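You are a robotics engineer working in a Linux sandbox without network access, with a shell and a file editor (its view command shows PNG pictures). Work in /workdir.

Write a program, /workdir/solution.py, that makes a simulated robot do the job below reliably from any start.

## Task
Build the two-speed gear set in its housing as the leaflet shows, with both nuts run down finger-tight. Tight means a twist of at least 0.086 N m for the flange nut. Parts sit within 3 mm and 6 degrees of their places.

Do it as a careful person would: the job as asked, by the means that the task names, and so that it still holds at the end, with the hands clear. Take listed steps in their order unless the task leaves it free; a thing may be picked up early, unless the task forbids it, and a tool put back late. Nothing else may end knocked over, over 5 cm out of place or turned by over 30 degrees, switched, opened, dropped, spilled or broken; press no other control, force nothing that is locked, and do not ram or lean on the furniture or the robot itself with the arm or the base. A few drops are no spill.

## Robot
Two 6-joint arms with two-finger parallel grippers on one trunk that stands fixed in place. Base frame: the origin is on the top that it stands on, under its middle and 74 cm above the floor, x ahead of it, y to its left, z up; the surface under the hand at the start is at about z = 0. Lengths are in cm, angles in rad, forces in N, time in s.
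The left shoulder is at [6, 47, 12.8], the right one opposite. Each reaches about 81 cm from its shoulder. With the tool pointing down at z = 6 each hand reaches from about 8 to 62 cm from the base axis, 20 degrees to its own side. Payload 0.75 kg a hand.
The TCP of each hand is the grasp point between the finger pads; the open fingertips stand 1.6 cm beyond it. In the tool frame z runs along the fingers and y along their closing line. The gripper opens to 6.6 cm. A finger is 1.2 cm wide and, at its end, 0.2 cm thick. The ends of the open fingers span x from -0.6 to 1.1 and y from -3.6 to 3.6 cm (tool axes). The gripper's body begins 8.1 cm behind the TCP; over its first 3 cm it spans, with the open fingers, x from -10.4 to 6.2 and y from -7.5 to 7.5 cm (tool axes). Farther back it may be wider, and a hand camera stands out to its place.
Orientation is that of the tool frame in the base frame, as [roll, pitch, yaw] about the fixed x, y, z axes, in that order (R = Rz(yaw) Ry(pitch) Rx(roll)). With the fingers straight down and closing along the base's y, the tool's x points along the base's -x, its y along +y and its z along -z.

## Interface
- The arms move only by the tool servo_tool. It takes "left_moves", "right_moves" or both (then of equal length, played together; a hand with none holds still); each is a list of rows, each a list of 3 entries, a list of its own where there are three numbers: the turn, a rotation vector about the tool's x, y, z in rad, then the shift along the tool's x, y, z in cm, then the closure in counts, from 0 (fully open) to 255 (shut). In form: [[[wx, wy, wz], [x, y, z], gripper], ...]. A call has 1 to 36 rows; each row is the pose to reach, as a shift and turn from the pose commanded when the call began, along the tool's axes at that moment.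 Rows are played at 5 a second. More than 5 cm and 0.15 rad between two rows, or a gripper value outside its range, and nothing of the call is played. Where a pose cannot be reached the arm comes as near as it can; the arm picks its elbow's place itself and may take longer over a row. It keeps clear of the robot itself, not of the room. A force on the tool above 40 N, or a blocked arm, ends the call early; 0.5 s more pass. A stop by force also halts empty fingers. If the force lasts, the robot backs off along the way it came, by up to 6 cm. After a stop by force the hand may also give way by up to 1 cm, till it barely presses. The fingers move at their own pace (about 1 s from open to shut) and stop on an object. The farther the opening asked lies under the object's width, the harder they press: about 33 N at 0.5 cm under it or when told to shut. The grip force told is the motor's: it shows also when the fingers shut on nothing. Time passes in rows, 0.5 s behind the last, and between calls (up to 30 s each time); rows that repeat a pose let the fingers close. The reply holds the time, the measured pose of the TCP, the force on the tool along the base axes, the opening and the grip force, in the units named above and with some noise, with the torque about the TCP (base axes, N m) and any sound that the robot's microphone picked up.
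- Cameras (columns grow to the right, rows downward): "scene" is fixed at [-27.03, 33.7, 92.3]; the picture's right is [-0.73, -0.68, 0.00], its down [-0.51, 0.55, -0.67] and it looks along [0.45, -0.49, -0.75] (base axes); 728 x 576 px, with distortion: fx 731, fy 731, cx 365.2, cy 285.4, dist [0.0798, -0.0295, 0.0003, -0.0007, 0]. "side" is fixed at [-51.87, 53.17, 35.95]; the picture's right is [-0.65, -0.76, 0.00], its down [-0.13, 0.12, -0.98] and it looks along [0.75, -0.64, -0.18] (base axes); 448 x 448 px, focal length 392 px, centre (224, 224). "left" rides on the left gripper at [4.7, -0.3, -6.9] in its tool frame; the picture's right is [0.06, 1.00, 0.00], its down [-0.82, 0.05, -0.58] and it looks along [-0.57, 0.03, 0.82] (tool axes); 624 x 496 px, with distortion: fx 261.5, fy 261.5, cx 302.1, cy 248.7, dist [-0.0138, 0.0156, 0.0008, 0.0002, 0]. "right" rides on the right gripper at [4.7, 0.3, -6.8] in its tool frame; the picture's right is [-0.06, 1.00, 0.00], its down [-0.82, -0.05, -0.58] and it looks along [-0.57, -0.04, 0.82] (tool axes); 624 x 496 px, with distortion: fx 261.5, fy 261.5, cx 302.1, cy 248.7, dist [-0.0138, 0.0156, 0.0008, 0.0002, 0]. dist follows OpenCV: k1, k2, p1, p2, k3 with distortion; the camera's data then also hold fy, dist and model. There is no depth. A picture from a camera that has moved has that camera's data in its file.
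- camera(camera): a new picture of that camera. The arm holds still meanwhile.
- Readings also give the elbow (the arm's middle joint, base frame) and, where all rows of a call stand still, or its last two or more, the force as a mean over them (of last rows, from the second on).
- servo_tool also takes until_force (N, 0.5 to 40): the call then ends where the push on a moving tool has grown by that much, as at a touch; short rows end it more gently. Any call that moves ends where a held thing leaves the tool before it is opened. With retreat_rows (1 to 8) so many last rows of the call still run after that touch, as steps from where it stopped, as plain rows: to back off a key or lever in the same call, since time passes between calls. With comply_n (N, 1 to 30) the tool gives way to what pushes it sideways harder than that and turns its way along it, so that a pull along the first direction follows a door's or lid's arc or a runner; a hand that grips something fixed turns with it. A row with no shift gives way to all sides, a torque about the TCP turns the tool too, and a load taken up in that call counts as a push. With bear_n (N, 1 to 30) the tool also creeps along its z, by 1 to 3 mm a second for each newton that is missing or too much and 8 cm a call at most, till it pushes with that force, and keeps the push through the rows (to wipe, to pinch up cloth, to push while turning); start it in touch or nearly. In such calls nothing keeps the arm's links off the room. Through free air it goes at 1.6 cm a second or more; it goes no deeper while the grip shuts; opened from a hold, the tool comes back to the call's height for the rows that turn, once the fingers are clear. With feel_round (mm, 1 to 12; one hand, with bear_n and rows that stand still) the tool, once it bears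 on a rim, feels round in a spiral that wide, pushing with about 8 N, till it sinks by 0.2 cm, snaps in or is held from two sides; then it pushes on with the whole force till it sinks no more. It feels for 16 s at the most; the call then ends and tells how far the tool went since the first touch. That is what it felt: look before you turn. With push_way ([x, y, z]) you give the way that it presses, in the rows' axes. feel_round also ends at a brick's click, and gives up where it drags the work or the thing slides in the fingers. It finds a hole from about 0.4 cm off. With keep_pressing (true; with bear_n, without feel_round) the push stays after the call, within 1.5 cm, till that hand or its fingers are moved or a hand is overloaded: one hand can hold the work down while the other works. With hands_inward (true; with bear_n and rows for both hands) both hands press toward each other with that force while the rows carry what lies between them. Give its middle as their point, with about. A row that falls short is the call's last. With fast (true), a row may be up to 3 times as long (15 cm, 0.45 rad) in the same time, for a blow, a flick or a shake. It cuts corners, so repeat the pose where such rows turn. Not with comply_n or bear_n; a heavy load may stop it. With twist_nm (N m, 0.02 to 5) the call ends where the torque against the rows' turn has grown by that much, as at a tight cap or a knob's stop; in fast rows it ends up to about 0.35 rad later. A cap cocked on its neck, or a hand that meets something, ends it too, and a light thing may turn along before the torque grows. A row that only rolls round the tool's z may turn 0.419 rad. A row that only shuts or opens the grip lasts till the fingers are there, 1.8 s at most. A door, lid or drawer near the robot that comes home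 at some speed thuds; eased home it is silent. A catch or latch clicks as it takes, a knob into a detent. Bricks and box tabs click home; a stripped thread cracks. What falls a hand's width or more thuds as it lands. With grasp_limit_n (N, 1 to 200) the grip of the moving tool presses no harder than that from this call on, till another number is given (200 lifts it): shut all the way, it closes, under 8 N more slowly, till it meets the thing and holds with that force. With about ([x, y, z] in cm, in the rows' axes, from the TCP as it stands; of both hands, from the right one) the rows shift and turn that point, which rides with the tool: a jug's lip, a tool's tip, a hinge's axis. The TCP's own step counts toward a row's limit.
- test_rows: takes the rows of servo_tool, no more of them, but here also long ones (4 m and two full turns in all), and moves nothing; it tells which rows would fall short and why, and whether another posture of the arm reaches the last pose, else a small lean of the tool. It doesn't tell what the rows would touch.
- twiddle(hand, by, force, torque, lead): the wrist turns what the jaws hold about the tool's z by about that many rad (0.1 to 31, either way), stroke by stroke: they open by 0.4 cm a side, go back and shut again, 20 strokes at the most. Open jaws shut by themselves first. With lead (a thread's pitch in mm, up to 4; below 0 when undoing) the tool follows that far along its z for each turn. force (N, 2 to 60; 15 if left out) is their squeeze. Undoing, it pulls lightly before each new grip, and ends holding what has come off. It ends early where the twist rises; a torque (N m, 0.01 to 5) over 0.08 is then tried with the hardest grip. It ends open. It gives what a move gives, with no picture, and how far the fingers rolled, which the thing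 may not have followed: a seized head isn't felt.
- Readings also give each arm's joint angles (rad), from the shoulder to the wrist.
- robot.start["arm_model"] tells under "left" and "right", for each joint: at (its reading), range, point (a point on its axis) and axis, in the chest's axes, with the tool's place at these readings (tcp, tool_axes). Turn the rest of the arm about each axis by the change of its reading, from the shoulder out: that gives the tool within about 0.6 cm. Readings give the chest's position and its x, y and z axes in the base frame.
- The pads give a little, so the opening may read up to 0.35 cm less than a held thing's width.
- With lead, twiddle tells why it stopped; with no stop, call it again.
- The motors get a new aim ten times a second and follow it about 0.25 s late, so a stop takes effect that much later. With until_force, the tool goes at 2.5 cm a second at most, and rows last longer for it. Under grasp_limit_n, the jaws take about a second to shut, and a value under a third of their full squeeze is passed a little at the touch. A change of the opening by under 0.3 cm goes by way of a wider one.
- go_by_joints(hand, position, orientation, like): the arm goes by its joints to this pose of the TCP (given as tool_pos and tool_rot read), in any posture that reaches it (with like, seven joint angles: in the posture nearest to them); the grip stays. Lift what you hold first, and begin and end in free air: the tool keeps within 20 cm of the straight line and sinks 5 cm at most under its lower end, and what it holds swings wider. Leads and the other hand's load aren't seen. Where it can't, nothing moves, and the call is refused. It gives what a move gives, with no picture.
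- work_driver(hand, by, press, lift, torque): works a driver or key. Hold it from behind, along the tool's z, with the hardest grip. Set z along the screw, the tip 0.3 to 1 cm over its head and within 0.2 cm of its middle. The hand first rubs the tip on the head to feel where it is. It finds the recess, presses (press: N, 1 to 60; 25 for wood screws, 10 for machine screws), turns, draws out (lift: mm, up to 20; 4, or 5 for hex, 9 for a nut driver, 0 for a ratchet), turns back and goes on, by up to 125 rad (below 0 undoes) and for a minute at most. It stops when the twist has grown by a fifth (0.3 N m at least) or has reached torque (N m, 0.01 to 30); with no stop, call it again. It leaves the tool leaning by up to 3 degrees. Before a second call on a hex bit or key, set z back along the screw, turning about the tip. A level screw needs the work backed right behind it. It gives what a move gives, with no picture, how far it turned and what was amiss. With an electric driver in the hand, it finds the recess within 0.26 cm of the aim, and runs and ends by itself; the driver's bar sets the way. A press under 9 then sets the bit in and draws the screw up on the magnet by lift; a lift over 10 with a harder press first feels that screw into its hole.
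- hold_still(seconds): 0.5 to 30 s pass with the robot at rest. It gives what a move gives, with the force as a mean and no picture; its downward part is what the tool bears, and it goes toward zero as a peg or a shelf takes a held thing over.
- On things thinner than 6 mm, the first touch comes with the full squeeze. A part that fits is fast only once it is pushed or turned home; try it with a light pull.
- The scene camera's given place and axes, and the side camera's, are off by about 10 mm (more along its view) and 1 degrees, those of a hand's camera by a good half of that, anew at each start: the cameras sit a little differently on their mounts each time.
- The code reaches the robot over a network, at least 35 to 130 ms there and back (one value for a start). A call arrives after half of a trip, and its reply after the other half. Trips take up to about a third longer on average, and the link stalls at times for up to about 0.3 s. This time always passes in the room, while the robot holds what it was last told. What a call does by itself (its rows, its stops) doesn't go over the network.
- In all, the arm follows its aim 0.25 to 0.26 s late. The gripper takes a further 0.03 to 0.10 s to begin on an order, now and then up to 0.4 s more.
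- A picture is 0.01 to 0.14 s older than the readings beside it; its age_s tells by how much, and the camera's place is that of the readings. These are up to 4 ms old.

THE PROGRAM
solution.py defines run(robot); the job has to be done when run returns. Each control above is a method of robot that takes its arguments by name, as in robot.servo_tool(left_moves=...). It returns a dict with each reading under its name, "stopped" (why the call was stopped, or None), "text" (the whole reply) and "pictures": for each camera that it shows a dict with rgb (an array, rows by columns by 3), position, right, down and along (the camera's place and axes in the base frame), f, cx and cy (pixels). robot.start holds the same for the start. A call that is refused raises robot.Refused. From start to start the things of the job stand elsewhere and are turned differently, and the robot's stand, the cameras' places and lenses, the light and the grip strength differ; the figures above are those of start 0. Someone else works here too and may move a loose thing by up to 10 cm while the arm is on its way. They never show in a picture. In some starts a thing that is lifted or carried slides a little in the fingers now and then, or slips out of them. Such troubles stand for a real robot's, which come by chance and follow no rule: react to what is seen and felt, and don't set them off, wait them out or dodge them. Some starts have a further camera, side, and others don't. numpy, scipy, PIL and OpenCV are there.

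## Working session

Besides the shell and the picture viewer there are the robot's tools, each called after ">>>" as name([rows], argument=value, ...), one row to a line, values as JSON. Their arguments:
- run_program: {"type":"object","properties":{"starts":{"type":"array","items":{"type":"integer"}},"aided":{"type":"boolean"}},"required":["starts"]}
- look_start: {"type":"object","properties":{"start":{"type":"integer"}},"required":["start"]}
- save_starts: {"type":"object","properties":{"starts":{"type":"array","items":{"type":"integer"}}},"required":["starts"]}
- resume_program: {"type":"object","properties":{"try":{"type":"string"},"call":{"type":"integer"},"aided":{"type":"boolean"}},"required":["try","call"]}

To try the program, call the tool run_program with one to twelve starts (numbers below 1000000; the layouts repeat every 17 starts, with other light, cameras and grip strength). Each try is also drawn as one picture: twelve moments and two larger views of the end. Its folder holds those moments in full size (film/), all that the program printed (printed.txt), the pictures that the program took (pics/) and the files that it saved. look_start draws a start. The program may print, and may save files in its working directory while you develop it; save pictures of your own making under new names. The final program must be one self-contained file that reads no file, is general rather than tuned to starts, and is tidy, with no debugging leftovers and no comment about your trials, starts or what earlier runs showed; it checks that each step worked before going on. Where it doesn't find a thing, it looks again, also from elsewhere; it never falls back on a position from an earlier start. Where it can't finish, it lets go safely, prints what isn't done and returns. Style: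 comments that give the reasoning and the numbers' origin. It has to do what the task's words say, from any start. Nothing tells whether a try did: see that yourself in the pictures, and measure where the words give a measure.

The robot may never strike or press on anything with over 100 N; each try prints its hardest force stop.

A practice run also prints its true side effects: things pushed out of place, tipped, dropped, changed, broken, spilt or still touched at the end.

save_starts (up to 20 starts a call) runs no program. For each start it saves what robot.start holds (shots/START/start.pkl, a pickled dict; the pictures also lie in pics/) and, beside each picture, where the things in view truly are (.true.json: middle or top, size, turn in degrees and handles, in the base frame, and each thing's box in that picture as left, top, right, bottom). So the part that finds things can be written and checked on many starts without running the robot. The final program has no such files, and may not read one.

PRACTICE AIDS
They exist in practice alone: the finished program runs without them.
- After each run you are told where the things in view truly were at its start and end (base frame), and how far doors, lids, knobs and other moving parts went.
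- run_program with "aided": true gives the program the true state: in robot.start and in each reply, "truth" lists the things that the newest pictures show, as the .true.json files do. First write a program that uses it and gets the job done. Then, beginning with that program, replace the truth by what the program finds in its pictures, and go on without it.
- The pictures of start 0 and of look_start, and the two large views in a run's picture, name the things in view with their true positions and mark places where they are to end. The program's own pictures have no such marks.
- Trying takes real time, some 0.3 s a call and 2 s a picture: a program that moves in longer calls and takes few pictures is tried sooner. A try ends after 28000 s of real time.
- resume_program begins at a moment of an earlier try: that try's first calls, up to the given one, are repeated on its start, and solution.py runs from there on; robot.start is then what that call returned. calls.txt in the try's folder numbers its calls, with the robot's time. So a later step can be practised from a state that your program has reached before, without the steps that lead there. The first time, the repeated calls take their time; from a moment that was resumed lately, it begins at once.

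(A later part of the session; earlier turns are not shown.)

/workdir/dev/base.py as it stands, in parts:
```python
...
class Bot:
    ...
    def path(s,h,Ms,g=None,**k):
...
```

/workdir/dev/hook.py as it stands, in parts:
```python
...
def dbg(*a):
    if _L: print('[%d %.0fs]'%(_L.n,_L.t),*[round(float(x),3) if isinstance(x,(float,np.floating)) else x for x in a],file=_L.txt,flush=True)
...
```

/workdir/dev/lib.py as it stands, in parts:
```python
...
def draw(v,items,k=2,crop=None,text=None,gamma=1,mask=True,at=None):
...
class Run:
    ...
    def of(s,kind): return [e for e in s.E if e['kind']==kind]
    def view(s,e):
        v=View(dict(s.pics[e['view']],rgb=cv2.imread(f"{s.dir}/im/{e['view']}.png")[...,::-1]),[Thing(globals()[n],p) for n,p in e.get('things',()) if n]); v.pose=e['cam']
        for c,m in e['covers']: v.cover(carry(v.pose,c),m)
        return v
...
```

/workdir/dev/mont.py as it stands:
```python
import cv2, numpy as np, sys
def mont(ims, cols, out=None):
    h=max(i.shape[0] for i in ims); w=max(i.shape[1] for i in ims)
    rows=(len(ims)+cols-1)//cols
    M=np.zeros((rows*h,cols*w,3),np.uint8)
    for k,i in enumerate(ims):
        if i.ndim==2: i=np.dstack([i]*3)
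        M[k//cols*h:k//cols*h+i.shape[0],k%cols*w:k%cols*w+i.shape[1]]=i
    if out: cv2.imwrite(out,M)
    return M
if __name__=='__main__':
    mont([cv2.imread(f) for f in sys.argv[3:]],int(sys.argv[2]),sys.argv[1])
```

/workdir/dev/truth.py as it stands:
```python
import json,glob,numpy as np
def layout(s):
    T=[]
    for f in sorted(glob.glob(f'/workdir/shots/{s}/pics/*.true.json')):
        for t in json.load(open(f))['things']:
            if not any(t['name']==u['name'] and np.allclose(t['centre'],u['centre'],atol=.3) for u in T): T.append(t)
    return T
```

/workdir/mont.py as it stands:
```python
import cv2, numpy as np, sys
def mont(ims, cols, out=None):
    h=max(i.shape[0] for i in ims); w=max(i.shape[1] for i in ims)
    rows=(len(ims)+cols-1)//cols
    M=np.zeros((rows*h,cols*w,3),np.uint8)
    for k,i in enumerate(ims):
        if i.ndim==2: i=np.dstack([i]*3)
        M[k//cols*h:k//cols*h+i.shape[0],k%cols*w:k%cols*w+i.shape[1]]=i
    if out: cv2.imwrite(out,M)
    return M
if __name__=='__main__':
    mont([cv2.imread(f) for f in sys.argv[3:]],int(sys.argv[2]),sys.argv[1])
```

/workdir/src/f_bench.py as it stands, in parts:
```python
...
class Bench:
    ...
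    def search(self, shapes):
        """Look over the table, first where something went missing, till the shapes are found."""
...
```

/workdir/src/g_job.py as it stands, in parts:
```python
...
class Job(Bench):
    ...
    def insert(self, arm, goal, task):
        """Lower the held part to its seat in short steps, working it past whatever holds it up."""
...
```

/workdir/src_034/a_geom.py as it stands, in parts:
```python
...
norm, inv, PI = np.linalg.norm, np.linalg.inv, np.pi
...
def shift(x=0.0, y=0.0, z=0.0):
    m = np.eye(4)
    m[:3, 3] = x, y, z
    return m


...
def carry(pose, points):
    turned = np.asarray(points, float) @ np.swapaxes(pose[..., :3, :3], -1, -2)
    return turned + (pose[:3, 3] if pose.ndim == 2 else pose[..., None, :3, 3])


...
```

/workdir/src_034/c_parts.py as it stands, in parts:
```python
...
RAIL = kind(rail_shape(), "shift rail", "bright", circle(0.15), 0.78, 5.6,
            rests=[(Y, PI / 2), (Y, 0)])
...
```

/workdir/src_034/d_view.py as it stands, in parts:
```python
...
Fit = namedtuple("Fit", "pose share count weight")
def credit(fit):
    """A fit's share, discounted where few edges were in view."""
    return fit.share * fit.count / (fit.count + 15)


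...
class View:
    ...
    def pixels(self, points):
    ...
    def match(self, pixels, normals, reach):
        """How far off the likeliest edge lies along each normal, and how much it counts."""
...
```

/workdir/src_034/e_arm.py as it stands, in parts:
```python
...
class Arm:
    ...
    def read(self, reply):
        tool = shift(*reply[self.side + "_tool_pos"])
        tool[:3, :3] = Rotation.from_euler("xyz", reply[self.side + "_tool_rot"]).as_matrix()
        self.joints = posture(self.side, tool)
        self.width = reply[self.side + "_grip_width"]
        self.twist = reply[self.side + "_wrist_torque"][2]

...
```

```bash
cd /workdir && W=250 ./lg 036_start106 | sed -n '/STATE 8/,$p' | grep -v "grasp off" | head -90
```

```text
[219 364s] STATE 8
[219 364s] STEP shift fork right 1.548 pitch 0.3 place 0.547
[219 364s] fly right [51.3 -4.8 10.0] room 1.688 z 13.681 2
[221 368s] examine [(0.87, 249, ([-0.1 , -0.09, 0.02, 0. , -0. , 0. ]))]
[223 371s] examine [(0.86, 148, ([-0.03, -0. , 0.07, 0. , -0. , 0. ]))]
[226 374s] gripped 1.9 [-0.0 -0.2 -0.8 0.6 0.6 0.1]
[227 376s] bring 2.181 [0.4 0.2 -1.9 -3.5 -0.6 -2.3] 1.9
[227 376s] fly right [26.0 -2.1 10.0] room 1.479 z 14.952 2
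[229 381s] sight 0.859 234 [-0.2 0.8 -0.1 1.3 0.9 0.4]
[229 381s] held 0.943 53 [0.1 -0.5 0.3 7.3 16.3 4.6] 1.9 ERR [2.7 -0.4 0.7] tilt1 yaw-0
[230 383s] bring 5.85 [0.3 -0.2 -0.6 0.6 -0.3 -1.6] 1.9
[231 383s] sight 0.836 214 [0.0 0.3 -0.3 0.6 1.5 0.1]
[231 383s] held 0.926 54 [0.0 -0.1 0.1 -1.3 2.0 2.4] 1.9 ERR [2.9 -0.4 0.9] tilt1 yaw1
[232 386s] bring 5.45 [-0.4 -0.3 2.0 -1.4 2.5 -1.7] 1.9
[233 386s] sight 0.909 176 [-0.2 0.2 -0.1 0.4 2.5 0.1]
[233 386s] held 0.906 53 [-0.0 0.1 -0.1 -1.5 -0.8 2.8] 1.9 ERR [2.6 -0.4 -0.0] tilt1 yaw1
[236 390s] sight 0.87 247 [-0.3 0.5 -0.0 0.2 0.4 0.3]
[236 390s] seated 0.789 185 [-0.6 -0.2 0.3 21.0 -20.7 -5.1] ERR [2.0 -0.7 0.3] tilt1 yaw0
[236 390s] TRUTH ['shift fork [29.3, 1.3] z[5.5, 8.0] tilt1 yaw-135.0']
[236 390s] STATE 9
[236 390s] STEP shift rail left 0.311 pitch 0.0 place -44.621
[236 390s] fly right [28.0 -43.2 18.0] room 1.542 z 11.369 2
[237 393s] fly left [41.8 21.7 11.9] room 3.074 z 18.098 2
[239 396s] examine [(0.77, 66, ([ 0.09, -0.09, 0. , -0.02, 0.02, -0. ]))]
[241 398s] examine [(0.73, 66, ([-0.01, 0.04, -0. , 0. , -0.01, 0. ]))]
[243 401s] gripped 0.64 [0.8 0.2 -0.3 -1.1 3.1 3.1]
[244 403s] bring 2.673 [-0.6 0.2 -0.3 0.6 2.0 -1.2] 0.64
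[244 403s] fly left [28.0 -0.6 16.8] room 1.895 z 19.333 2
[246 407s] sight 0.899 238 [-0.1 -0.4 0.7 -0.4 -1.0 -0.4]
[246 407s] held 0.727 44 [-0.3 0.9 0.5 19.0 12.3 0.1] 0.64 ERR [1.9 0.7 0.7] tilt1 yaw0
[247 409s] bring 8.25 [0.6 -0.2 0.7 2.5 0.8 1.7] 0.64
[248 409s] sight 0.906 213 [-0.2 -0.3 0.5 -1.5 -1.4 -0.3]
[248 409s] held 0.63 46 [-2.7 2.6 0.0 43.8 42.2 -0.1] 0.64 ERR [0.4 1.0 0.4] tilt0 yaw0
[248 409s] held 0.689 74 [10.9 -0.8 3.0 -207.5 -290.8 1.1] 0.64 ERR [2.8 6.0 1.3] tilt0 yaw0
[249 415s] bring 7.4 [-10.7 20.4 -6.8 -6.2 1.9 0.8] 0.64
[250 418s] bring 5.87 [-16.7 13.0 -12.9 -1.2 11.4 -10.4] 0.68
[251 420s] bring 3.726 [-14.5 8.4 0.1 -11.0 10.4 -17.6] 0.68
[252 422s] bring 3.1 [-11.7 6.7 -6.5 -3.0 6.2 -7.7] 0.68
[253 422s] sight 0.678 118 [-0.6 -0.1 -0.7 2.2 -2.3 4.9]
[253 422s] held 0.468 77 [-4.4 6.0 1.7 62.9 60.1 -5.1] 0.68 ERR [8.2 3.5 -3.0] tilt46 yaw0
[253 422s] held 0.506 79 [-17.0 6.6 -20.5 67.6 112.2 -7.2] 0.68 ERR [-2.8 3.8 -25.3] tilt46 yaw0
[256 426s] sight 0.804 235 [-1.1 -0.1 -0.8 2.6 -1.5 1.1]
[256 426s] seated 0.268 41 [-0.3 -0.8 -2.1 -16.0 -37.7 1554.1] ERR [249.3 389.6 61.9] tilt90 yaw0
[256 426s] fly left [27.6 0.2 17.3] room 1.627 z 13.645 2
[258 428s] sight 0.904 271 [-0.3 -0.1 -0.0 -0.6 0.2 -0.3]
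[258 428s] seated 0.302 43 [0.6 1.0 2.2 4.9 29.7 1554.2] ERR [267.1 424.8 66.2] tilt90 yaw0
[258 428s] fly left [27.6 0.1 17.3] room 5.0 z 17.438 2
[260 432s] sight 0.912 477 [-0.3 -0.4 0.3 1.8 -0.9 -0.0]
[260 432s] seated 0.316 38 [1.4 -0.3 -1.8 47.8 28.7 1553.9] ERR [264.9 423.1 62.2] tilt90 yaw0
[260 432s] fly left [27.6 0.2 17.3] room 4.852 z 16.925 2
[263 438s] sight 0.836 250 [-0.2 0.1 0.4 1.6 0.6 0.6]
[263 438s] seated 0.17 47 [-0.6 -0.8 0.4 7.2 -27.4 1554.2] ERR [264.1 427.3 64.4] tilt90 yaw0
[263 438s] fly left [27.5 0.2 17.3] room 5.0 z 17.356 2
[265 442s] sight 0.89 355 [-0.3 0.1 0.2 0.6 0.3 -0.5]
[265 442s] seated 0.205 39 [-0.4 -0.5 -0.8 7.4 -18.2 1554.2] ERR [264.5 426.8 63.2] tilt90 yaw0
[265 442s] TROUBLE the shift rail is not to be seen on its seat ['shift rail [1.3, -43.1] z[-0.1, 0.9] tilt90 yaw-112.0']
[266 442s] sight 0.893 356 [-0.4 0.1 0.2 0.8 0.6 -0.5]
[266 442s] seated 0.26 196 [0.2 -0.2 1.1 -0.9 -2.5 -63.7] ERR [64.4 -38.6 48.5] tilt90 yaw-19
[266 442s] fly left [27.5 0.2 13.2] room 1.817 z 17.339 2
[268 445s] sight 0.915 246 [-0.3 -0.2 0.2 -0.6 -0.3 0.1]
[268 445s] seated 0.205 171 [-2.0 0.2 4.3 -10.4 -17.9 -71.7] ERR [66.6 -37.4 51.4] tilt90 yaw-20
[268 445s] fly left [27.6 0.1 13.2] room 1.672 z 13.692 2
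[270 450s] sight 0.88 442 [-0.4 -0.3 0.0 1.9 -0.1 0.1]
[270 450s] seated 0.303 178 [-4.7 0.3 4.0 13.5 -53.1 33.9] ERR [66.9 -33.3 50.3] tilt90 yaw-14
[270 450s] fly left [27.6 0.2 13.2] room 1.677 z 13.693 2
[273 457s] sight 0.826 235 [-0.1 -0.1 0.1 1.0 0.7 0.7]
[273 457s] seated 0.375 128 [-2.8 -0.4 -9.2 10.7 -60.5 -0.1] ERR [65.7 -34.7 36.8] tilt90 yaw-15
[273 457s] fly left [27.5 0.1 13.2] room 1.666 z 13.691 2
[275 462s] sight 0.888 321 [-0.4 0.1 0.0 1.2 0.7 -0.4]
[275 462s] seated 0.23 191 [-1.0 -0.2 4.8 14.4 -4.8 -77.6] ERR [65.3 -37.8 52.2] tilt90 yaw-20
[275 462s] TROUBLE the shift fork is not to be seen on its seat ['shift rail [1.3, -43.1] z[-0.1, 0.9] tilt90 yaw-112.0']
[275 462s] STATE 8
[275 462s] fly left [26.1 3.4 14.8] room 2.313 z 13.437 2
[277 464s] strays [(0.49, ([23.56, 2.71, 1.83]), 1.58), (0.22, ([23.42, 3.48, 2.59]), 2.77)] ['shift fork [23.1, 4.9] z[-1.1, 5.1] tilt90 yaw-119.0']
[277 464s] fly left [23.1 5.5 11.0] room 2.504 z 14.904 2
[279 498s] checked 0.705 0.61 [23.4 2.4 0.9] [-0.9 0.5 0.0] ERR [1.5 -1.5 0.6] tilt90 yaw-29
[279 498s] RELAY 105.804 5.202 0.439 left [18.0 8.0] 0.0 0.92
[279 498s] fly left [20.6 3.9 8.0] room 1.419 z 10.961 2
[282 534s] examine [(0.8, 194, ([-0.09, 0.04, -0.12, 0.01, 0.02, 0.01]))]
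[284 539s] examine [(0.74, 209, ([ 0.05, -0.01, -0.05, 0. , 0. , 0.01]))]
[285 541s] gripped 1.92 [0.6 -1.6 -0.0 3.5 0.3 -0.3]
[286 543s] bring 3.155 [0.3 -2.3 1.3 -3.0 -3.3 -3.0] 1.92
[286 543s] fly left [17.1 8.0 3.9] room 2.331 z 6.878 3
[289 553s] bring -0.4 [-0.8 -0.4 4.8 -8.9 4.8 -5.0] 1.92
[291 556s] STEP shift fork left 0.663 pitch 0.0 place -29.453
[291 556s] fly left [16.8 8.3 9.6] room 1.802 z 7.022 3
[294 564s] examine [(0.74, 250, ([-0.68, -0.24, 0.04, 0.01, -0.02, 0.05]))]
[296 567s] examine [(0.89, 149, ([ 0.01, 0.03, -0.08, 0. , -0. , 0. ]))]
[297 569s] gripped 1.9 [0.5 0.6 -1.5 6.2 -2.9 4.6]
[298 571s] bring 2.162 [0.6 -0.0 -1.2 -0.1 -3.5 -5.8] 1.9
```

```bash
cd /workdir && cat dev/show.py && cat > t.py <<'E'
import sys; sys.path.insert(0,'/workdir/dev')
exec(open('/workdir/dev/lib.py').read())
R=Run('036_start106'); ims=[]
for c in 246,248:
    F=[e for e in R.of('fit') if e['call']==c and e['shape']=='RAIL']
    for G in F[:5],F[5:]:
        if G:
            e=max(G,key=lambda e:credit(Fit(*e['fit']))); v=R.view(e)
            if G[0] is F[0]: ims.append(draw(v,[],4,600,at=v.pixels(carry(e['pose'],[0,0,3]))) if 0 else draw(v,[(RAIL,shift(99))],4,600,'raw',at=v.pixels(carry(e['pose'],[0,0,3]))))
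            ims.append(draw(v,[(RAIL,e['fit'][0])],4,600,str(c),at=v.pixels(carry(e['pose'],[0,0,3]))))
mont(ims,3,'/workdir/v/a.png')
E
python t.py
```

```text
# show.py run k crop id id ... : the last fits of each picture
import sys; sys.path.insert(0,'/workdir/dev')
exec(open('/workdir/dev/lib.py').read())
R=Run(sys.argv[1]); k=float(sys.argv[2]); crop=eval(sys.argv[3]); ims=[]
for a in sys.argv[4:]:
    raw=a.endswith('r'); a=a.rstrip('r')
    n=min(R.pics,key=lambda p:abs(int(p.split('_')[0])-int(a)-.1))
    F=[e for e in R.of('fit') if e['view']==n]; best={}
    for e in F:
        key=(e['shape'],tuple(np.round(e['fit'][0][:2,3]/3)))
        if key not in best or e['fit'][1]>best[key]['fit'][1]: best[key]=e
    im=cv2.imread(f'{R.dir}/im/{n}.png'); im=cv2.LUT(im,(255*(np.arange(256)/255)**float(os.environ.get('G',1))).astype('u1')); im=cv2.resize(im,None,fx=k,fy=k,interpolation=cv2.INTER_CUBIC)
    for e,col in zip([] if raw else best.values(),itertools.cycle([(0,255,0),(255,0,255),(0,255,255),(0,0,255)])):
        v=R.view(dict(e,covers=e['covers'] if e['shape']=='HOUSING' else e['covers'][:6])); M=e['fit'][0]
        if not e['shape']: continue
        P,W=v.edges(globals()[e['shape']],M)
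        for p in v.pixels(carry(M,P)): cv2.circle(im,tuple(np.rint(((p+.5)*k-.5)*16).astype(int)),14,col,-1,cv2.LINE_AA,4)
    if crop:
        x0,y0,x1,y1=(int(c*k) for c in crop); im=im[y0:y1,x0:x1].copy()
    cv2.putText(im,n,(3,14),0,.45,(0,0,0),3); cv2.putText(im,n,(3,14),0,.45,(255,255,255),1); ims.append(im)
mont(ims,min(len(ims),int(os.environ.get('C',2))),'/workdir/v/a.png')
```

View /workdir/v/a.png

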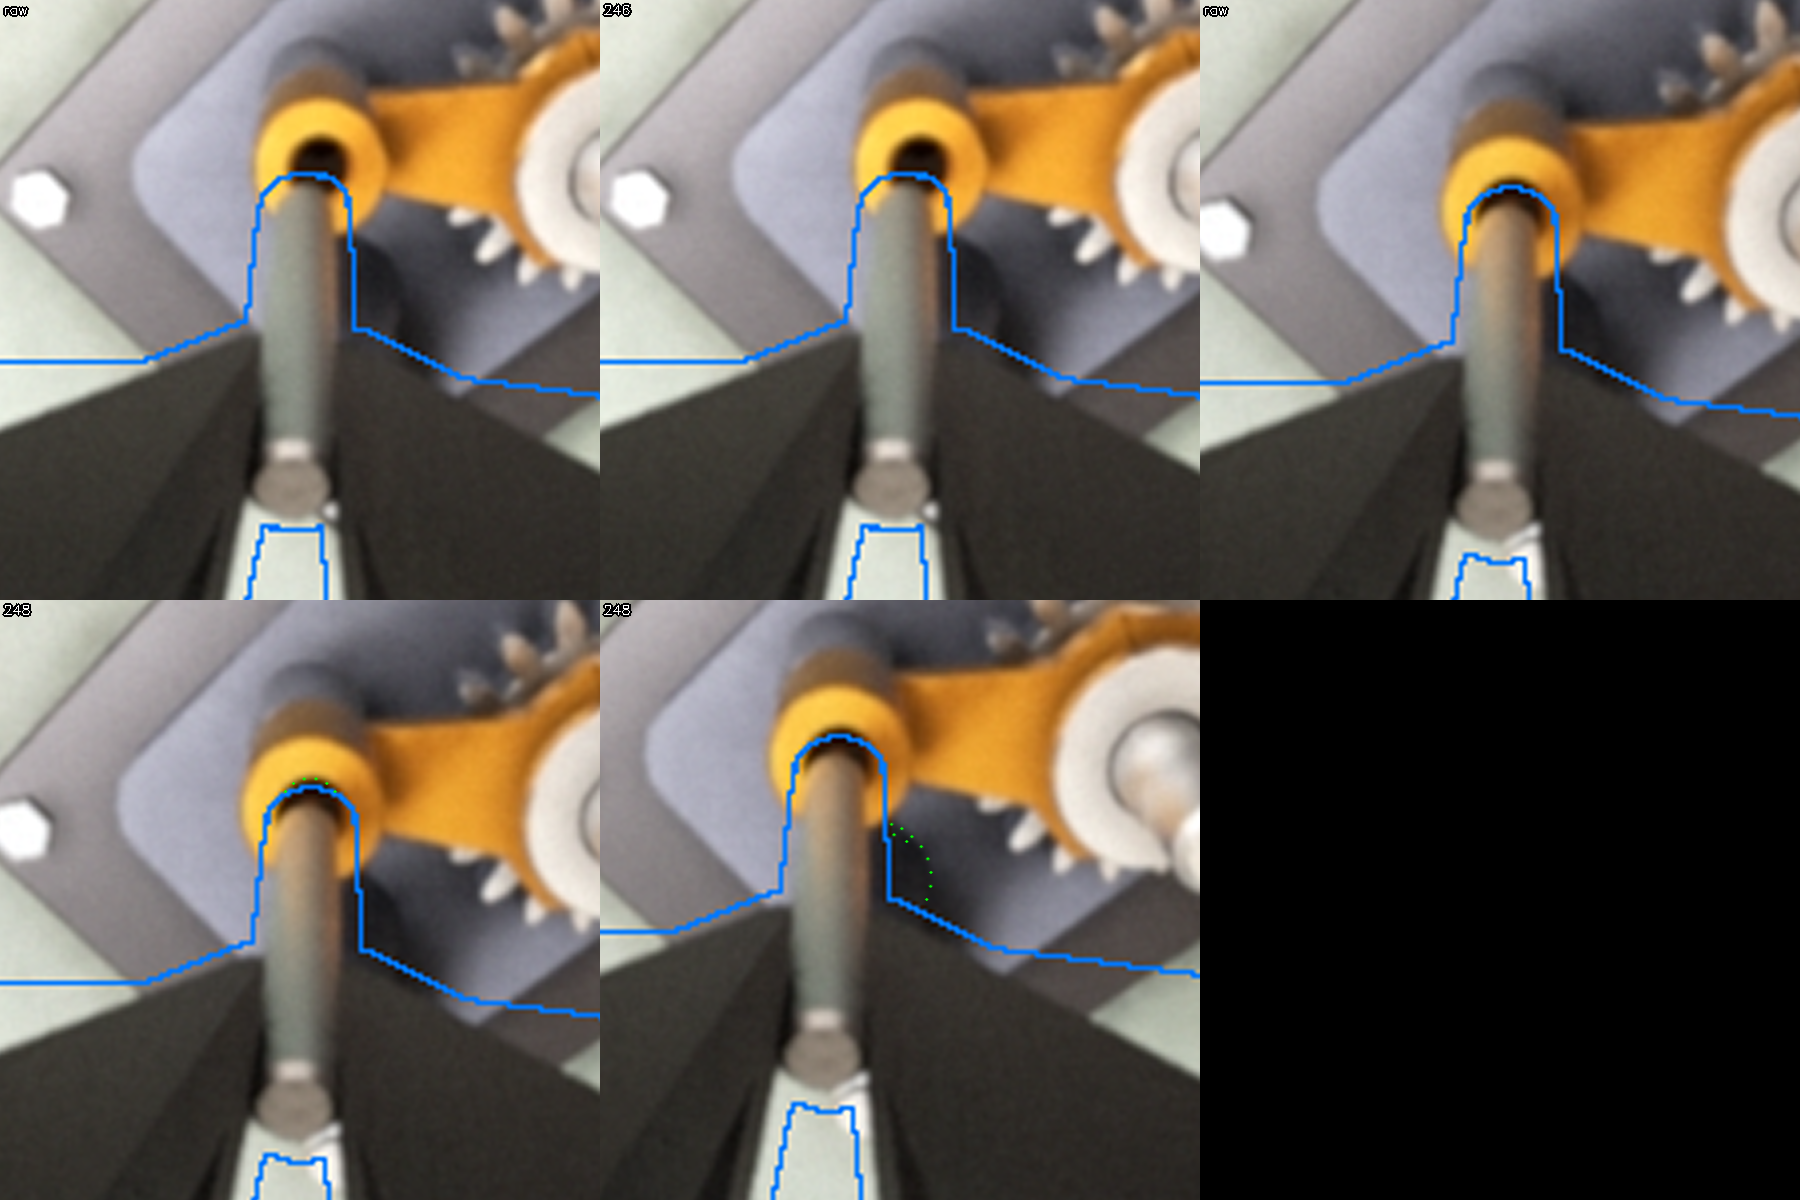

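```bash
cd /workdir && ls runs | sed 's/_.*//' | uniq -c | tail -14 | tr '\n' ' '; cat > t.py <<'E'
import glob,re,numpy as np
num=lambda s:[float(x) for x in s.split()]
tot=0
for d in sorted(glob.glob('runs/02[5-9]*')+glob.glob('runs/03[0-6]*')):
    try: L=open(d+'/dbg.txt').read().split('\n')
    except: continue
    name='';n=0;i=0;contact=False
    while i<len(L):
        l=L[i]
        m=re.search(r'STEP (.*?) (left|right)',l)
        if m: name=m[1]
        if 'gripped' in l: n=0
        m=re.match(r'\[(\d+) .*held ([\d.]+) (\d+) \[(.*?)\] ([\d.]+) ?(.*)',l)
        if m:
            m2=re.match(r'\[(\d+) .*held ([\d.]+) (\d+) \[(.*?)\] ([\d.]+) ?(.*)',L[i+1]); n+=1; tot+=1
            cr=lambda m:float(m[2])*int(m[3])/(int(m[3])+15)
            if m2 and m2[1]==m[1]:
                i+=1
                if cr(m2)>cr(m)+.06 and cr(m2)>.35 and not ('106' in d and int(m[1])>250): print(d[5:],m[1],name,'n',n,'WIDE',m[2],m[3],m[6],'->',m2[2],m2[3],np.round(num(m2[4])).astype(int),m2[6]); i+=1; continue
            v=np.array(num(m[4]))
            if n<=2 and (np.hypot(*v[3:5])>60 or np.linalg.norm(v[:3])>4.5) and not ('106' in d and int(m[1])>250): print(d[5:],m[1],name,'n',n,'narrow',m[2],m[3],np.round(v).astype(int),m[6])
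        i+=1
print(tot)
E
python t.py | sed 's/  */ /g' | cut -c1-200
```

```text
      1 023       4 024       4 025       4 026       2 027       2 028       2 029       4 030       4 031       6 032       4 033       6 034       4 035      12 036 025_start1 239 shift rail n 5 WIDE 0.0 0 ERR [-1.5 0.2 1.9] tilt2 yaw0 -> 0.786 28 [ 14 -14 14 -315 -314 3] ERR [ 2. -3.1 13. ] tilt2 yaw0
025_start1 247 shift rail n 7 WIDE 0.7 20 ERR [-2.9 1.2 11.5] tilt4 yaw0 -> 0.742 31 [ 3 -3 1 -26 -26 0] ERR [-2.2 0.5 12.9] tilt4 yaw0
025_start1 251 shift rail n 8 WIDE 0.682 22 ERR [-2.6 1.4 11.2] tilt2 yaw0 -> 1.0 18 [ 0 0 -7 -8 -3 0] ERR [-2.1 1.4 3.9] tilt2 yaw0
026_start39 229 shift rail n 3 WIDE 0.676 34 ERR [ 3.4 -1.1 0.9] tilt1 yaw0 -> 0.794 34 [ 1 -1 3 -45 -28 0] ERR [ 2.7 -0.6 3.2] tilt1 yaw0
026_start41 221 shift rail n 2 narrow 0.849 53 [-4 4 0 63 64 0] ERR [0.9 4.9 0.5] tilt1 yaw0
029_start4 232 spacer sleeve n 3 WIDE 0.688 16 ERR [ 1.3 -0.2 0. ] tilt1 yaw0 -> 0.842 19 [ 1 -2 -3 52 168 2] ERR [ 3.7 3.3 -3.8] tilt1 yaw0
029_start4 310 shift rail n 1 WIDE 0.806 31 ERR [ 0.9 -1.5 -4. ] tilt1 yaw0 -> 0.819 72 [ 30 -4 11 -60 -488 6] ERR [15.9 6.5 3.2] tilt1 yaw0
029_start6 295 shift rail n 1 WIDE 0.882 51 ERR [2.9 0.2 0.7] tilt0 yaw0 -> 0.965 57 [ -8 -1 0 -10 -1 0] ERR [-0.2 1.9 1.1] tilt0 yaw0
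030_start59 211 shift collar n 2 narrow 0.877 106 [-2 0 2 -1 65 0] ERR [ 2.1 -1. 0.1] tilt4 yaw0
030_start60 199 shift collar n 1 narrow 0.855 110 [ 1 2 -1 61 -35 0] ERR [ 2.6 5.7 -1.9] tilt1 yaw0
030_start60 264 large drive gear n 3 WIDE 0.68 153 ERR [ 1.2 4.6 -0.3] tilt0 yaw-19 -> 0.75 152 [ 0 0 0 6 -5 352] ERR [ 1.2 4.6 -0.3] tilt0 yaw1
030_start62 235 shift rail n 3 WIDE 0.6 15 ERR [-4.7 1.8 0.2] tilt0 yaw0 -> 0.733 15 [ 2 -4 3 -88 -52 0] ERR [-4. 1.2 2.5] tilt0 yaw0
031_start65 243 shift rail n 3 WIDE 0.667 15 ERR [-3.3 0.2 1.1] tilt2 yaw0 -> 0.733 30 [ 2 13 7 -1 1 0] ERR [ 5.8 10.9 8.6] tilt2 yaw0
031_start66 233 shift rail n 3 WIDE 0.556 18 ERR [3.1 4.8 1.1] tilt1 yaw0 -> 0.586 29 [-4 7 1 90 51 1] ERR [2.4 5.3 2.1] tilt1 yaw0
032_start68 197 spacer sleeve n 1 WIDE 0.5 84 ERR [ 4.3 -1.5 8.8] tilt1 yaw0 -> 0.735 98 [ 0 0 -11 19 49 0] ERR [ 5.7 1.5 -3.2] tilt1 yaw0
032_start74 260 shift rail n 3 WIDE 0.625 16 ERR [1.1 2.7 1. ] tilt2 yaw0 -> 0.812 16 [ -2 -4 -1 -82 44 0] ERR [-0.7 2.2 -0.2] tilt2 yaw0
033_start69 149 input shaft n 1 WIDE 0.545 176 ERR [-3.7 -1.3 2.5] tilt14 yaw1 -> 0.799 174 [ 19 0 1 4 -258 -25] ERR [-1.7 -0.8 0.3] tilt14 yaw0
034_start69 110 input shaft n 1 narrow 0.84 169 [ 6 -2 -1 -21 -75 7] ERR [-2.9 -1.3 0.7] tilt4 yaw-0
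034_start69 269 shift collar n 1 narrow 0.891 110 [ 2 0 -1 -8 -66 0] ERR [-0.6 1.8 -2. ] tilt0 yaw0
034_start69 271 shift collar n 2 narrow 0.944 108 [-2 0 2 2 65 0] ERR [-0.5 -0.5 0.2] tilt4 yaw0
035_start73 166 shift rail n 1 narrow 0.558 52 [ 0 4 1 65 -3 0] ERR [ 7.8 -3.6 -12.4] tilt2 yaw0
035_start73 168 shift rail n 2 WIDE 0.569 51 ERR [ 8.7 -5.3 -11.5] tilt2 yaw0 -> 0.674 46 [ 1 -6 9 -121 -8 1] ERR [ 9.3 -6.1 -3.6] tilt2 yaw0
036_start102 395 flange nut n 1 narrow 0.881 67 [ -1 1 -1 41 69 -17] ERR [7.3 1. 1.5] tilt4 yaw1
036_start104 157 input shaft n 1 WIDE 0.503 171 ERR [-0.7 4.3 0.8] tilt4 yaw-2 -> 0.611 162 [ -1 0 5 -82 -9 -41] ERR [-1.7 7.3 5.5] tilt4 yaw-2
036_start104 159 input shaft n 2 WIDE 0.656 163 ERR [-1.4 5.5 5.4] tilt3 yaw-2 -> 0.794 170 [ 0 -1 -4 29 53 40] ERR [-0.2 3.6 1.5] tilt3 yaw-0
036_start104 276 shift collar n 1 narrow 0.852 108 [ 2 2 -2 47 -47 0] ERR [-0.1 5.5 -1.9] tilt1 yaw0
036_start104 278 shift collar n 2 narrow 0.913 104 [ -2 -2 2 -48 46 0] ERR [-0. 3.4 0.1] tilt4 yaw0
036_start105 238 shift rail n 3 WIDE 0.7 10 ERR [-1.8 -2.2 0.6] tilt1 yaw0 -> 0.6 30 [ 13 -13 11 -353 -354 -1] ERR [-0.5 -3.5 7.3] tilt1 yaw0
036_start106 248 shift rail n 2 WIDE 0.63 46 ERR [0.4 1. 0.4] tilt0 yaw0 -> 0.689 74 [ 11 -1 3 -207 -291 1] ERR [2.8 6. 1.3] tilt0 yaw0
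036_start111 289 large drive gear n 1 narrow 0.723 166 [ 0 1 -5 10 6 0] ERR [2.6 4.7 0.7] tilt0 yaw0
036_start112 241 shift rail n 1 WIDE 0.7 50 ERR [ 1.1 -0.3 1.2] tilt1 yaw0 -> 0.84 50 [ -2 1 4 -15 -11 0] ERR [-1.1 1.3 4.2] tilt1 yaw0
036_start113 148 large driven gear n 1 narrow 0.819 160 [ -1 0 -3 -33 82 -5] ERR [-6.7 3. 0.5] tilt6 yaw0
2064
```

```bash
cd /workdir && for r in 030 031 032 034 036; do ./sm $r | grep "^#9@\|^==" | sed 's/.*shift_rail/r/' | cut -c1-210 | paste - - | sed 's/== //' | grep " H\." ; done
```

```text
030_start59	r/R c2.0 p0.45 h45 e.69 e.68. H.81 H.81(-1,-2,2|-14,10,-0) H.87 H.85 S.72(0.0,-0.7,0.8|31,10)
030_start60	r/L c0.7 p0.15 h-44 e.75 e.74. H.74 H.74 H.91(2,-4,1|-60,-32,-0) H.99(4,-7,1|-104,-61,-0) S.74(-0.1,-0.4,2.0|-9,-24)
030_start61	r/L c0.7 p0.15 h-45 e.67 e.66.. H.75 b8.58 H.79 b7.68 W7.20 H.80 b5.42 W4.78 H.85(2,-3,1|-46,-24,0) H.70(-1,2,5|-17,-14,0) H.89(1,-2,0|-37,-20,0) H.99(3,-6,1|-92,-52,0) S.79(0.3,-0.2,1.1|-6,-15)
030_start62	r/L c0.7 p0.15 h-44 e.85 e.82.. H.86(-1,2,-0|7,8,-0) H.83 H.60 H.73(2,-4,3|-88,-52,-0) S.77(-0.1,-0.2,2.0|-4,-20)
031_start63	r/L c0.7 p0.15 h-45 e.82 e.77. H.76 H.76 b4.95 W4.51 H.86(1,-2,1|-36,-20,0) H.86(1,-3,3|-60,-33,0) b3.94 W3.58 H.83(2,-4,1|-60,-32,0) H.79(3,-6,1|-93,-53,0) S.77(0.0,-0.3,1.6|-2,-15)
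031_start64	r/L c0.3 p0.00 h-45 e.79 e.73. H.80 H.78 b7.08 W6.59 H.75(2,-2,0|-29,-34,-0) H.77(1,-1,3|-35,-41,-1) b5.56 W5.01 H.71 H.78(5,-5,-2|-140,-141,-1) H.56 H.43(-6,5,3|64,66,0) S.65(0.5,-0.4,0.8|-13,1)
031_start65	r/R c2.0 p0.45 h45 e.79 e.75.. H.82(0,-2,0|-31,-1,-0) H.82(0,-1,-0|-44,4,-0) H.89 b3.54 H.67(-1,-3,-0|-50,15,0) H.73(2,13,7|-1,1,0) S.68(-0.2,-0.5,1.1|14,10)
031_start66	r/L c0.7 p0.15 h-45 e.76 e.78. H.81 H.84(-1,2,0|35,26,0) H.78 b3.53 H.56(-3,7,0|99,50,1) H.59(-4,7,1|90,51,1) S.74(0.1,-0.6,1.0|-7,-28)
032_start67	r/L c0.7 p0.15 h-60 e.82 e.79. H.73 H.80 b7.79 W7.40 H.78 b5.46 W5.02 H.73 b3.47 H.71(-4,7,0|113,67,-0) H.61(-6,8,1|134,96,-1) S.85(-0.0,0.0,1.2|-1,-16)
032_start68	r/R c2.2 p0.45 h45 e.70 e.76. H.82 H.80 b3.48 s0.73 H.87(-2,-4,0|-67,38,0) H.93(-2,-4,-1|-79,46,0) S.75(0.1,0.0,1.6|18,-3)
032_start72	r/L c0.3 p0.00 h-45 e.70 e.71.. H.70 H.76(4,-4,-5|-81,-91,1) H.83 H.58(5,-6,1|-86,-76,0) H.73(9,-9,2|-143,-141,0) S.79(0.2,-0.3,2.9|3,-21)
032_start74	r/R c2.1 p0.45 h15 e.76 e.72. H.84 H.87(-1,-2,-0|-27,20,0) H.89(-1,-2,-0|-28,21,0) b3.47 H.62 H.81(-2,-4,-1|-82,44,0) S.68(0.4,-0.2,1.3|19,-11)
032_start76	r/R c2.1 p0.45 h45 e.82 e.64. H.91(-1,-1,2|-29,20,-0) H.91(-1,-2,2|-21,13,-0) H.96 H.71(-2,-4,0|-61,36,-0) H.77(-3,-4,-0|-76,46,-1) S.67(0.3,-0.0,2.1|29,4)
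032_start80	r/L c0.7 p0.15 h-45 e.86 e.75.. H.82 H.74 b3.51 H.50 H.39(-13,15,5|30,30,0) S.71(0.0,-0.3,1.6|-4,-11)
034_start70	r/R c1.5 p0.30 h45 e.79 e.72. b3.03 H.83(-1,-0,2|-26,22,0) H.82(0,1,-0|39,-26,-0) H.89 H.99(-1,-3,-0|-40,23,-0) H.99(-2,-3,-0|-55,32,-1) S.71(0.4,-0.1,0.3|20,-6)
r/L c4.9 p1.05 h-29 e.51 e.50.. H.90 H.93 b7.88 W7.20 H.87 b3.41 H.94 S.62(-0.1,-0.5,-0.2|1,1)	034_start78
r/L c5.2 p1.05 h-30 e.68 e.51.... b2.64 s0.74 H.92(-3,-1,1|-7,32,0) H.89(0,-0,-0|39,-128,-0) s0.56 H.85 b5.39 W4.74 H.91 b3.51 H.82 s0.73 S.82(-0.0,-0.4,-1.0|-8,15)	
036_start102	r/R c2.1 p0.45 h45 e.79 e.65.... H.76 H.91 b3.44 H.87(-1,-2,0|-29,16,-0) H.85(-2,-3,0|-46,28,-0) S.72(0.1,-0.0,0.7|20,3)
036_start103	r/L c0.3 p0.00 h-45 e.78 e.76.. H.74 H.73 H.80(2,-3,0|-53,-53,-1) H.82(-4,4,-4|89,88,1) S.82(-0.8,0.2,2.6|13,-18)
036_start104	r/R c1.7 p0.30 h45 e.88 e.70. H.85 H.87 b3.49 H.92(-3,-4,-0|-73,41,-0) H.99(-2,-4,-1|-87,49,-0) S.66(0.3,-0.0,0.9|17,-2)
036_start105	r/L c0.3 p0.00 h-45 e.69 e.72. H.78 H.84 b3.43 H.70 H.60(13,-13,11|-353,-354,-1) S.75(-0.1,0.1,1.8|5,-16)
036_start106	r/L c0.3 p0.00 h-45 e.77 e.73.. H.73 H.63(-3,3,0|44,42,-0) H.69(11,-1,3|-207,-291,1) b6.72 b4.58 b3.74 b2.45 s0.68 H.47(-4,6,2|63,60,-5) H.51(-17,7,-21|68,112,-7) S.27(-0.3,-0.8,-2.1|-16,-38) S.30(0.6,1.0,2.2|5
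036_start107	r/L c0.7 p0.15 h-45 e.82 e.80.. H.86 H.86 b8.24 W7.80 H.84 b5.66 W5.17 H.80(1,-2,0|-25,-14,-0) b4.07 W3.70 H.71(1,-2,0|-33,-18,-0) H.42(-4,6,1|96,57,-0) S.76(0.3,-0.0,1.6|2,-2)
036_start108	r/R c2.1 p0.45 h15 e.88 e.70.. H.85 H.91 b3.45 H.92(-1,-3,-0|-48,25,-0) H.92(-2,-4,-0|-72,38,-0) S.68(0.3,-0.1,0.6|12,-9)
036_start109	r/L c1.3 p0.30 h-44 e.84 e.76... H.74(-3,-1,1|17,21,0) H.78 b3.96 W3.82 H.65 H.61(17,-31,15|-551,-316,-1) S.79(-0.0,-0.5,2.0|-15,-23)
036_start110	r/R c2.1 p0.45 h45 e.86 e.68. H.88(-0,-2,0|-30,8,-0) H.89(-0,-2,-0|-34,9,-0) H.91 b3.48 H.77(-1,-3,0|-49,12,-0) H.88(-1,-3,-1|-75,20,-0) S.64(0.4,-0.4,1.4|20,10)
036_start111	r/L c0.7 p0.15 h-44 e.70 e.75.. H.82 H.71 H.72(-0,1,2|-11,-11,0) b4.82 W4.43 H.77(2,-3,0|-45,-26,1) H.62(8,-14,3|-396,-230,7) b3.69 H.73(1,-3,1|-43,-24,1) H.80(2,-4,1|-61,-36,1) S.77(0.0,0.0,2.1|8,-17)
036_start112	r/L c0.7 p0.15 h-45 e.67 e.78. H.70 H.84(-2,1,4|-15,-11,0) H.88 b8.36 W7.85 H.90 b3.81 W3.81 H.75 b3.79 H.82 S.82(0.5,-0.0,2.4|-4,-12)
036_start113	r/L c0.7 p0.15 h-44 e.80 e.77. H.74 H.81(-1,1,1|30,20,0) H.82(-0,0,2|7,6,0) b5.55 W5.04 H.76(1,-2,1|-34,-21,-0) H.73(1,-2,2|-46,-29,-0) b3.57 H.80(2,-4,1|-53,-28,-0) H.91(3,-5,1|-75,-41,-0) S.80(0.1,-0.2,3.4|-3
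```

```bash
cd /workdir && W=260 ./lg 036_start106 | awk -F'[][ ]' '$2>=326' | grep -v "grasp off\|sight\|held" | tail -52
```

```text
[344 660s] bring 5.45 [5.4 2.8 16.4 30.3 -7.7 -17.3] 1.92
[344 660s] fly left [26.1 -1.6 9.6] room 1.502 z 12.572 2
[347 666s] bring 5.85 [4.1 2.5 9.5 22.9 -0.4 -8.1] 1.92
[350 676s] bring 5.6 [25.1 -2.2 13.1 28.9 -14.1 -48.5] 1.92
[354 696s] bring 5.6 [6.3 0.7 5.2 6.2 6.0 -25.1] 1.92
[354 696s] fly left [25.6 -1.0 9.6] room 1.502 z 12.494 2
[358 715s] bring 5.85 [4.0 2.2 10.2 31.6 7.0 -8.5] 1.92
[360 721s] bring 5.3 [22.3 -0.6 -4.4 -13.9 -1.8 1.5] 0.0
[360 721s] TROUBLE the shift fork is not in the fingers ['shift fork [28.2, -8.4] z[0.0, 4.0] tilt15 yaw-91.0']
[361 722s] fly left [24.4 9.8 14.8] room 2.26 z 10.171 2
[363 728s] strays [(0.57, ([27.95, -9.06, 3.68]), 3.0), (0.51, ([28.13, -9.62, 3.26]), 3.04)] ['shift fork [28.2, -8.4] z[0.0, 4.0] tilt15 yaw-91.0']
[363 728s] fly left [27.4 -6.7 11.4] room 2.057 z 15.669 2
[365 762s] checked 0.691 0.559 [28.4 -10.5 0.5] [-0.0 -0.2 1.0] ERR [2.2 -0.7 1.5] tilt15 yaw-0
[365 762s] STEP shift fork right 1.056 pitch 0.0 place 120.547
[365 762s] fly left [28.0 43.2 18.0] room 1.955 z 13.691 2
[366 790s] fly right [27.2 -10.7 10.1] room 3.466 z 18.157 2
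[368 794s] examine [(0.84, 246, ([-0.24, -0.15, -0.53, -0.06, 0.07, -0. ]))]
[370 798s] examine [(0.89, 154, ([ 0.01, 0.05, 0.2 , 0. , -0.01, 0.01]))]
[371 800s] gripped 1.92 [-1.3 0.8 0.1 5.4 -12.3 3.0]
[372 802s] bring 2.371 [1.6 -1.6 -0.5 -2.5 0.0 5.8] 1.9
[372 802s] fly right [26.2 -1.9 9.7] room 1.647 z 14.608 2
[375 808s] bring 5.85 [0.9 -0.7 2.7 -2.7 3.6 0.5] 1.92
[378 818s] bring 5.45 [-0.4 0.9 12.5 1.8 21.4 -6.8] 1.92
[380 822s] bring 5.45 [-1.8 -3.0 9.8 -3.6 28.3 1.4] 1.92
[380 822s] fly right [25.9 -1.2 9.5] room 1.51 z 12.44 2
[383 828s] bring 5.85 [-0.5 0.9 4.6 10.9 17.1 -2.4] 1.94
[386 842s] bring 5.6 [5.6 1.0 10.7 6.5 29.6 -11.5] 1.96
[388 846s] bring 5.6 [-2.7 1.9 12.4 -6.0 38.1 -8.3] 1.92
[388 846s] fly right [25.5 -1.2 8.6] room 2.038 z 13.558 2
[391 852s] bring 5.85 [2.9 -6.6 0.7 1.3 8.2 12.8] 1.92
[393 860s] >> servo_tool ['right hand out of reach, approached as far as the arm can: row 34 (row 34: joint 2 at its end (1 is at the shoulder); short by 0.3 cm and 0.0 rad)']
[393 860s] bring 5.3 [11.9 -8.5 7.6 2.7 12.0 10.8] 1.92
[393 860s] TROUBLE the right arm was stopped with the shift fork ['shift fork [27.8, 1.1] z[6.0, 8.6] tilt2 yaw-134.0']
[393 860s] fly right [20.9 -20.3 3.0] room 2.012 z 13.509 2
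[394 864s] >> servo_tool ['stopped in row 18 (right hand): the force on the tool passed its limit at 46 N (the readings are from after the stop); the commanded pose is now the measured one']
[394 864s] TROUBLE the right arm was stopped on its way ['shift fork [21.8, -18.1] z[5.3, 7.9] tilt2 yaw-74.0']
[394 864s] fly right [18.0 -9.2 3.0] room 3.205 z 7.021 2
[395 866s] >> servo_tool ['stopped in row 4 (right hand): the force on the tool passed its limit at 40 N (the readings are from after the stop); the commanded pose is now the measured one']
[395 866s] TROUBLE the right arm was stopped on its way ['shift fork [21.1, -17.1] z[6.2, 8.7] tilt1 yaw-70.0']
[395 866s] fly right [18.0 -9.2 3.0] room 3.205 z 7.797 2
[396 867s] >> servo_tool ['stopped in row 4 (right hand): the force on the tool passed its limit at 47 N (the readings are from after the stop); the commanded pose is now the measured one']
[396 867s] TROUBLE the right arm was stopped on its way ['shift fork [20.2, -16.2] z[6.8, 9.5] tilt3 yaw-66.0']
[396 867s] fly right [18.0 -9.2 3.0] room 3.205 z 8.384 2
[397 869s] >> servo_tool ['stopped in row 3 (right hand): the force on the tool passed its limit at 40 N (the readings are from after the stop); the commanded pose is now the measured one']
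[397 869s] TROUBLE the right arm was stopped on its way ['shift fork [19.5, -15.5] z[7.2, 10.1] tilt5 yaw-63.0']
[397 869s] GIVEUP the right arm was stopped on its way
[397 869s] fly right [18.0 -9.2 3.0] room 3.205 z 8.816 2
[398 870s] >> servo_tool ['stopped in row 3 (right hand): the force on the tool passed its limit at 41 N (the readings are from after the stop); the commanded pose is now the measured one']
[398 870s] fly right [18.0 -9.2 3.0] room 3.205 z 9.258 2
[399 872s] >> servo_tool ['stopped in row 3 (right hand): the force on the tool passed its limit at 41 N (the readings are from after the stop); the commanded pose is now the measured one']
[399 872s] fly right [18.0 -9.2 3.0] room 3.205 z 9.59 2
[400 873s] >> servo_tool ['stopped in row 4 (right hand): the force on the tool passed its limit at 40 N (the readings are from after the stop); the commanded pose is now the measured one']
```

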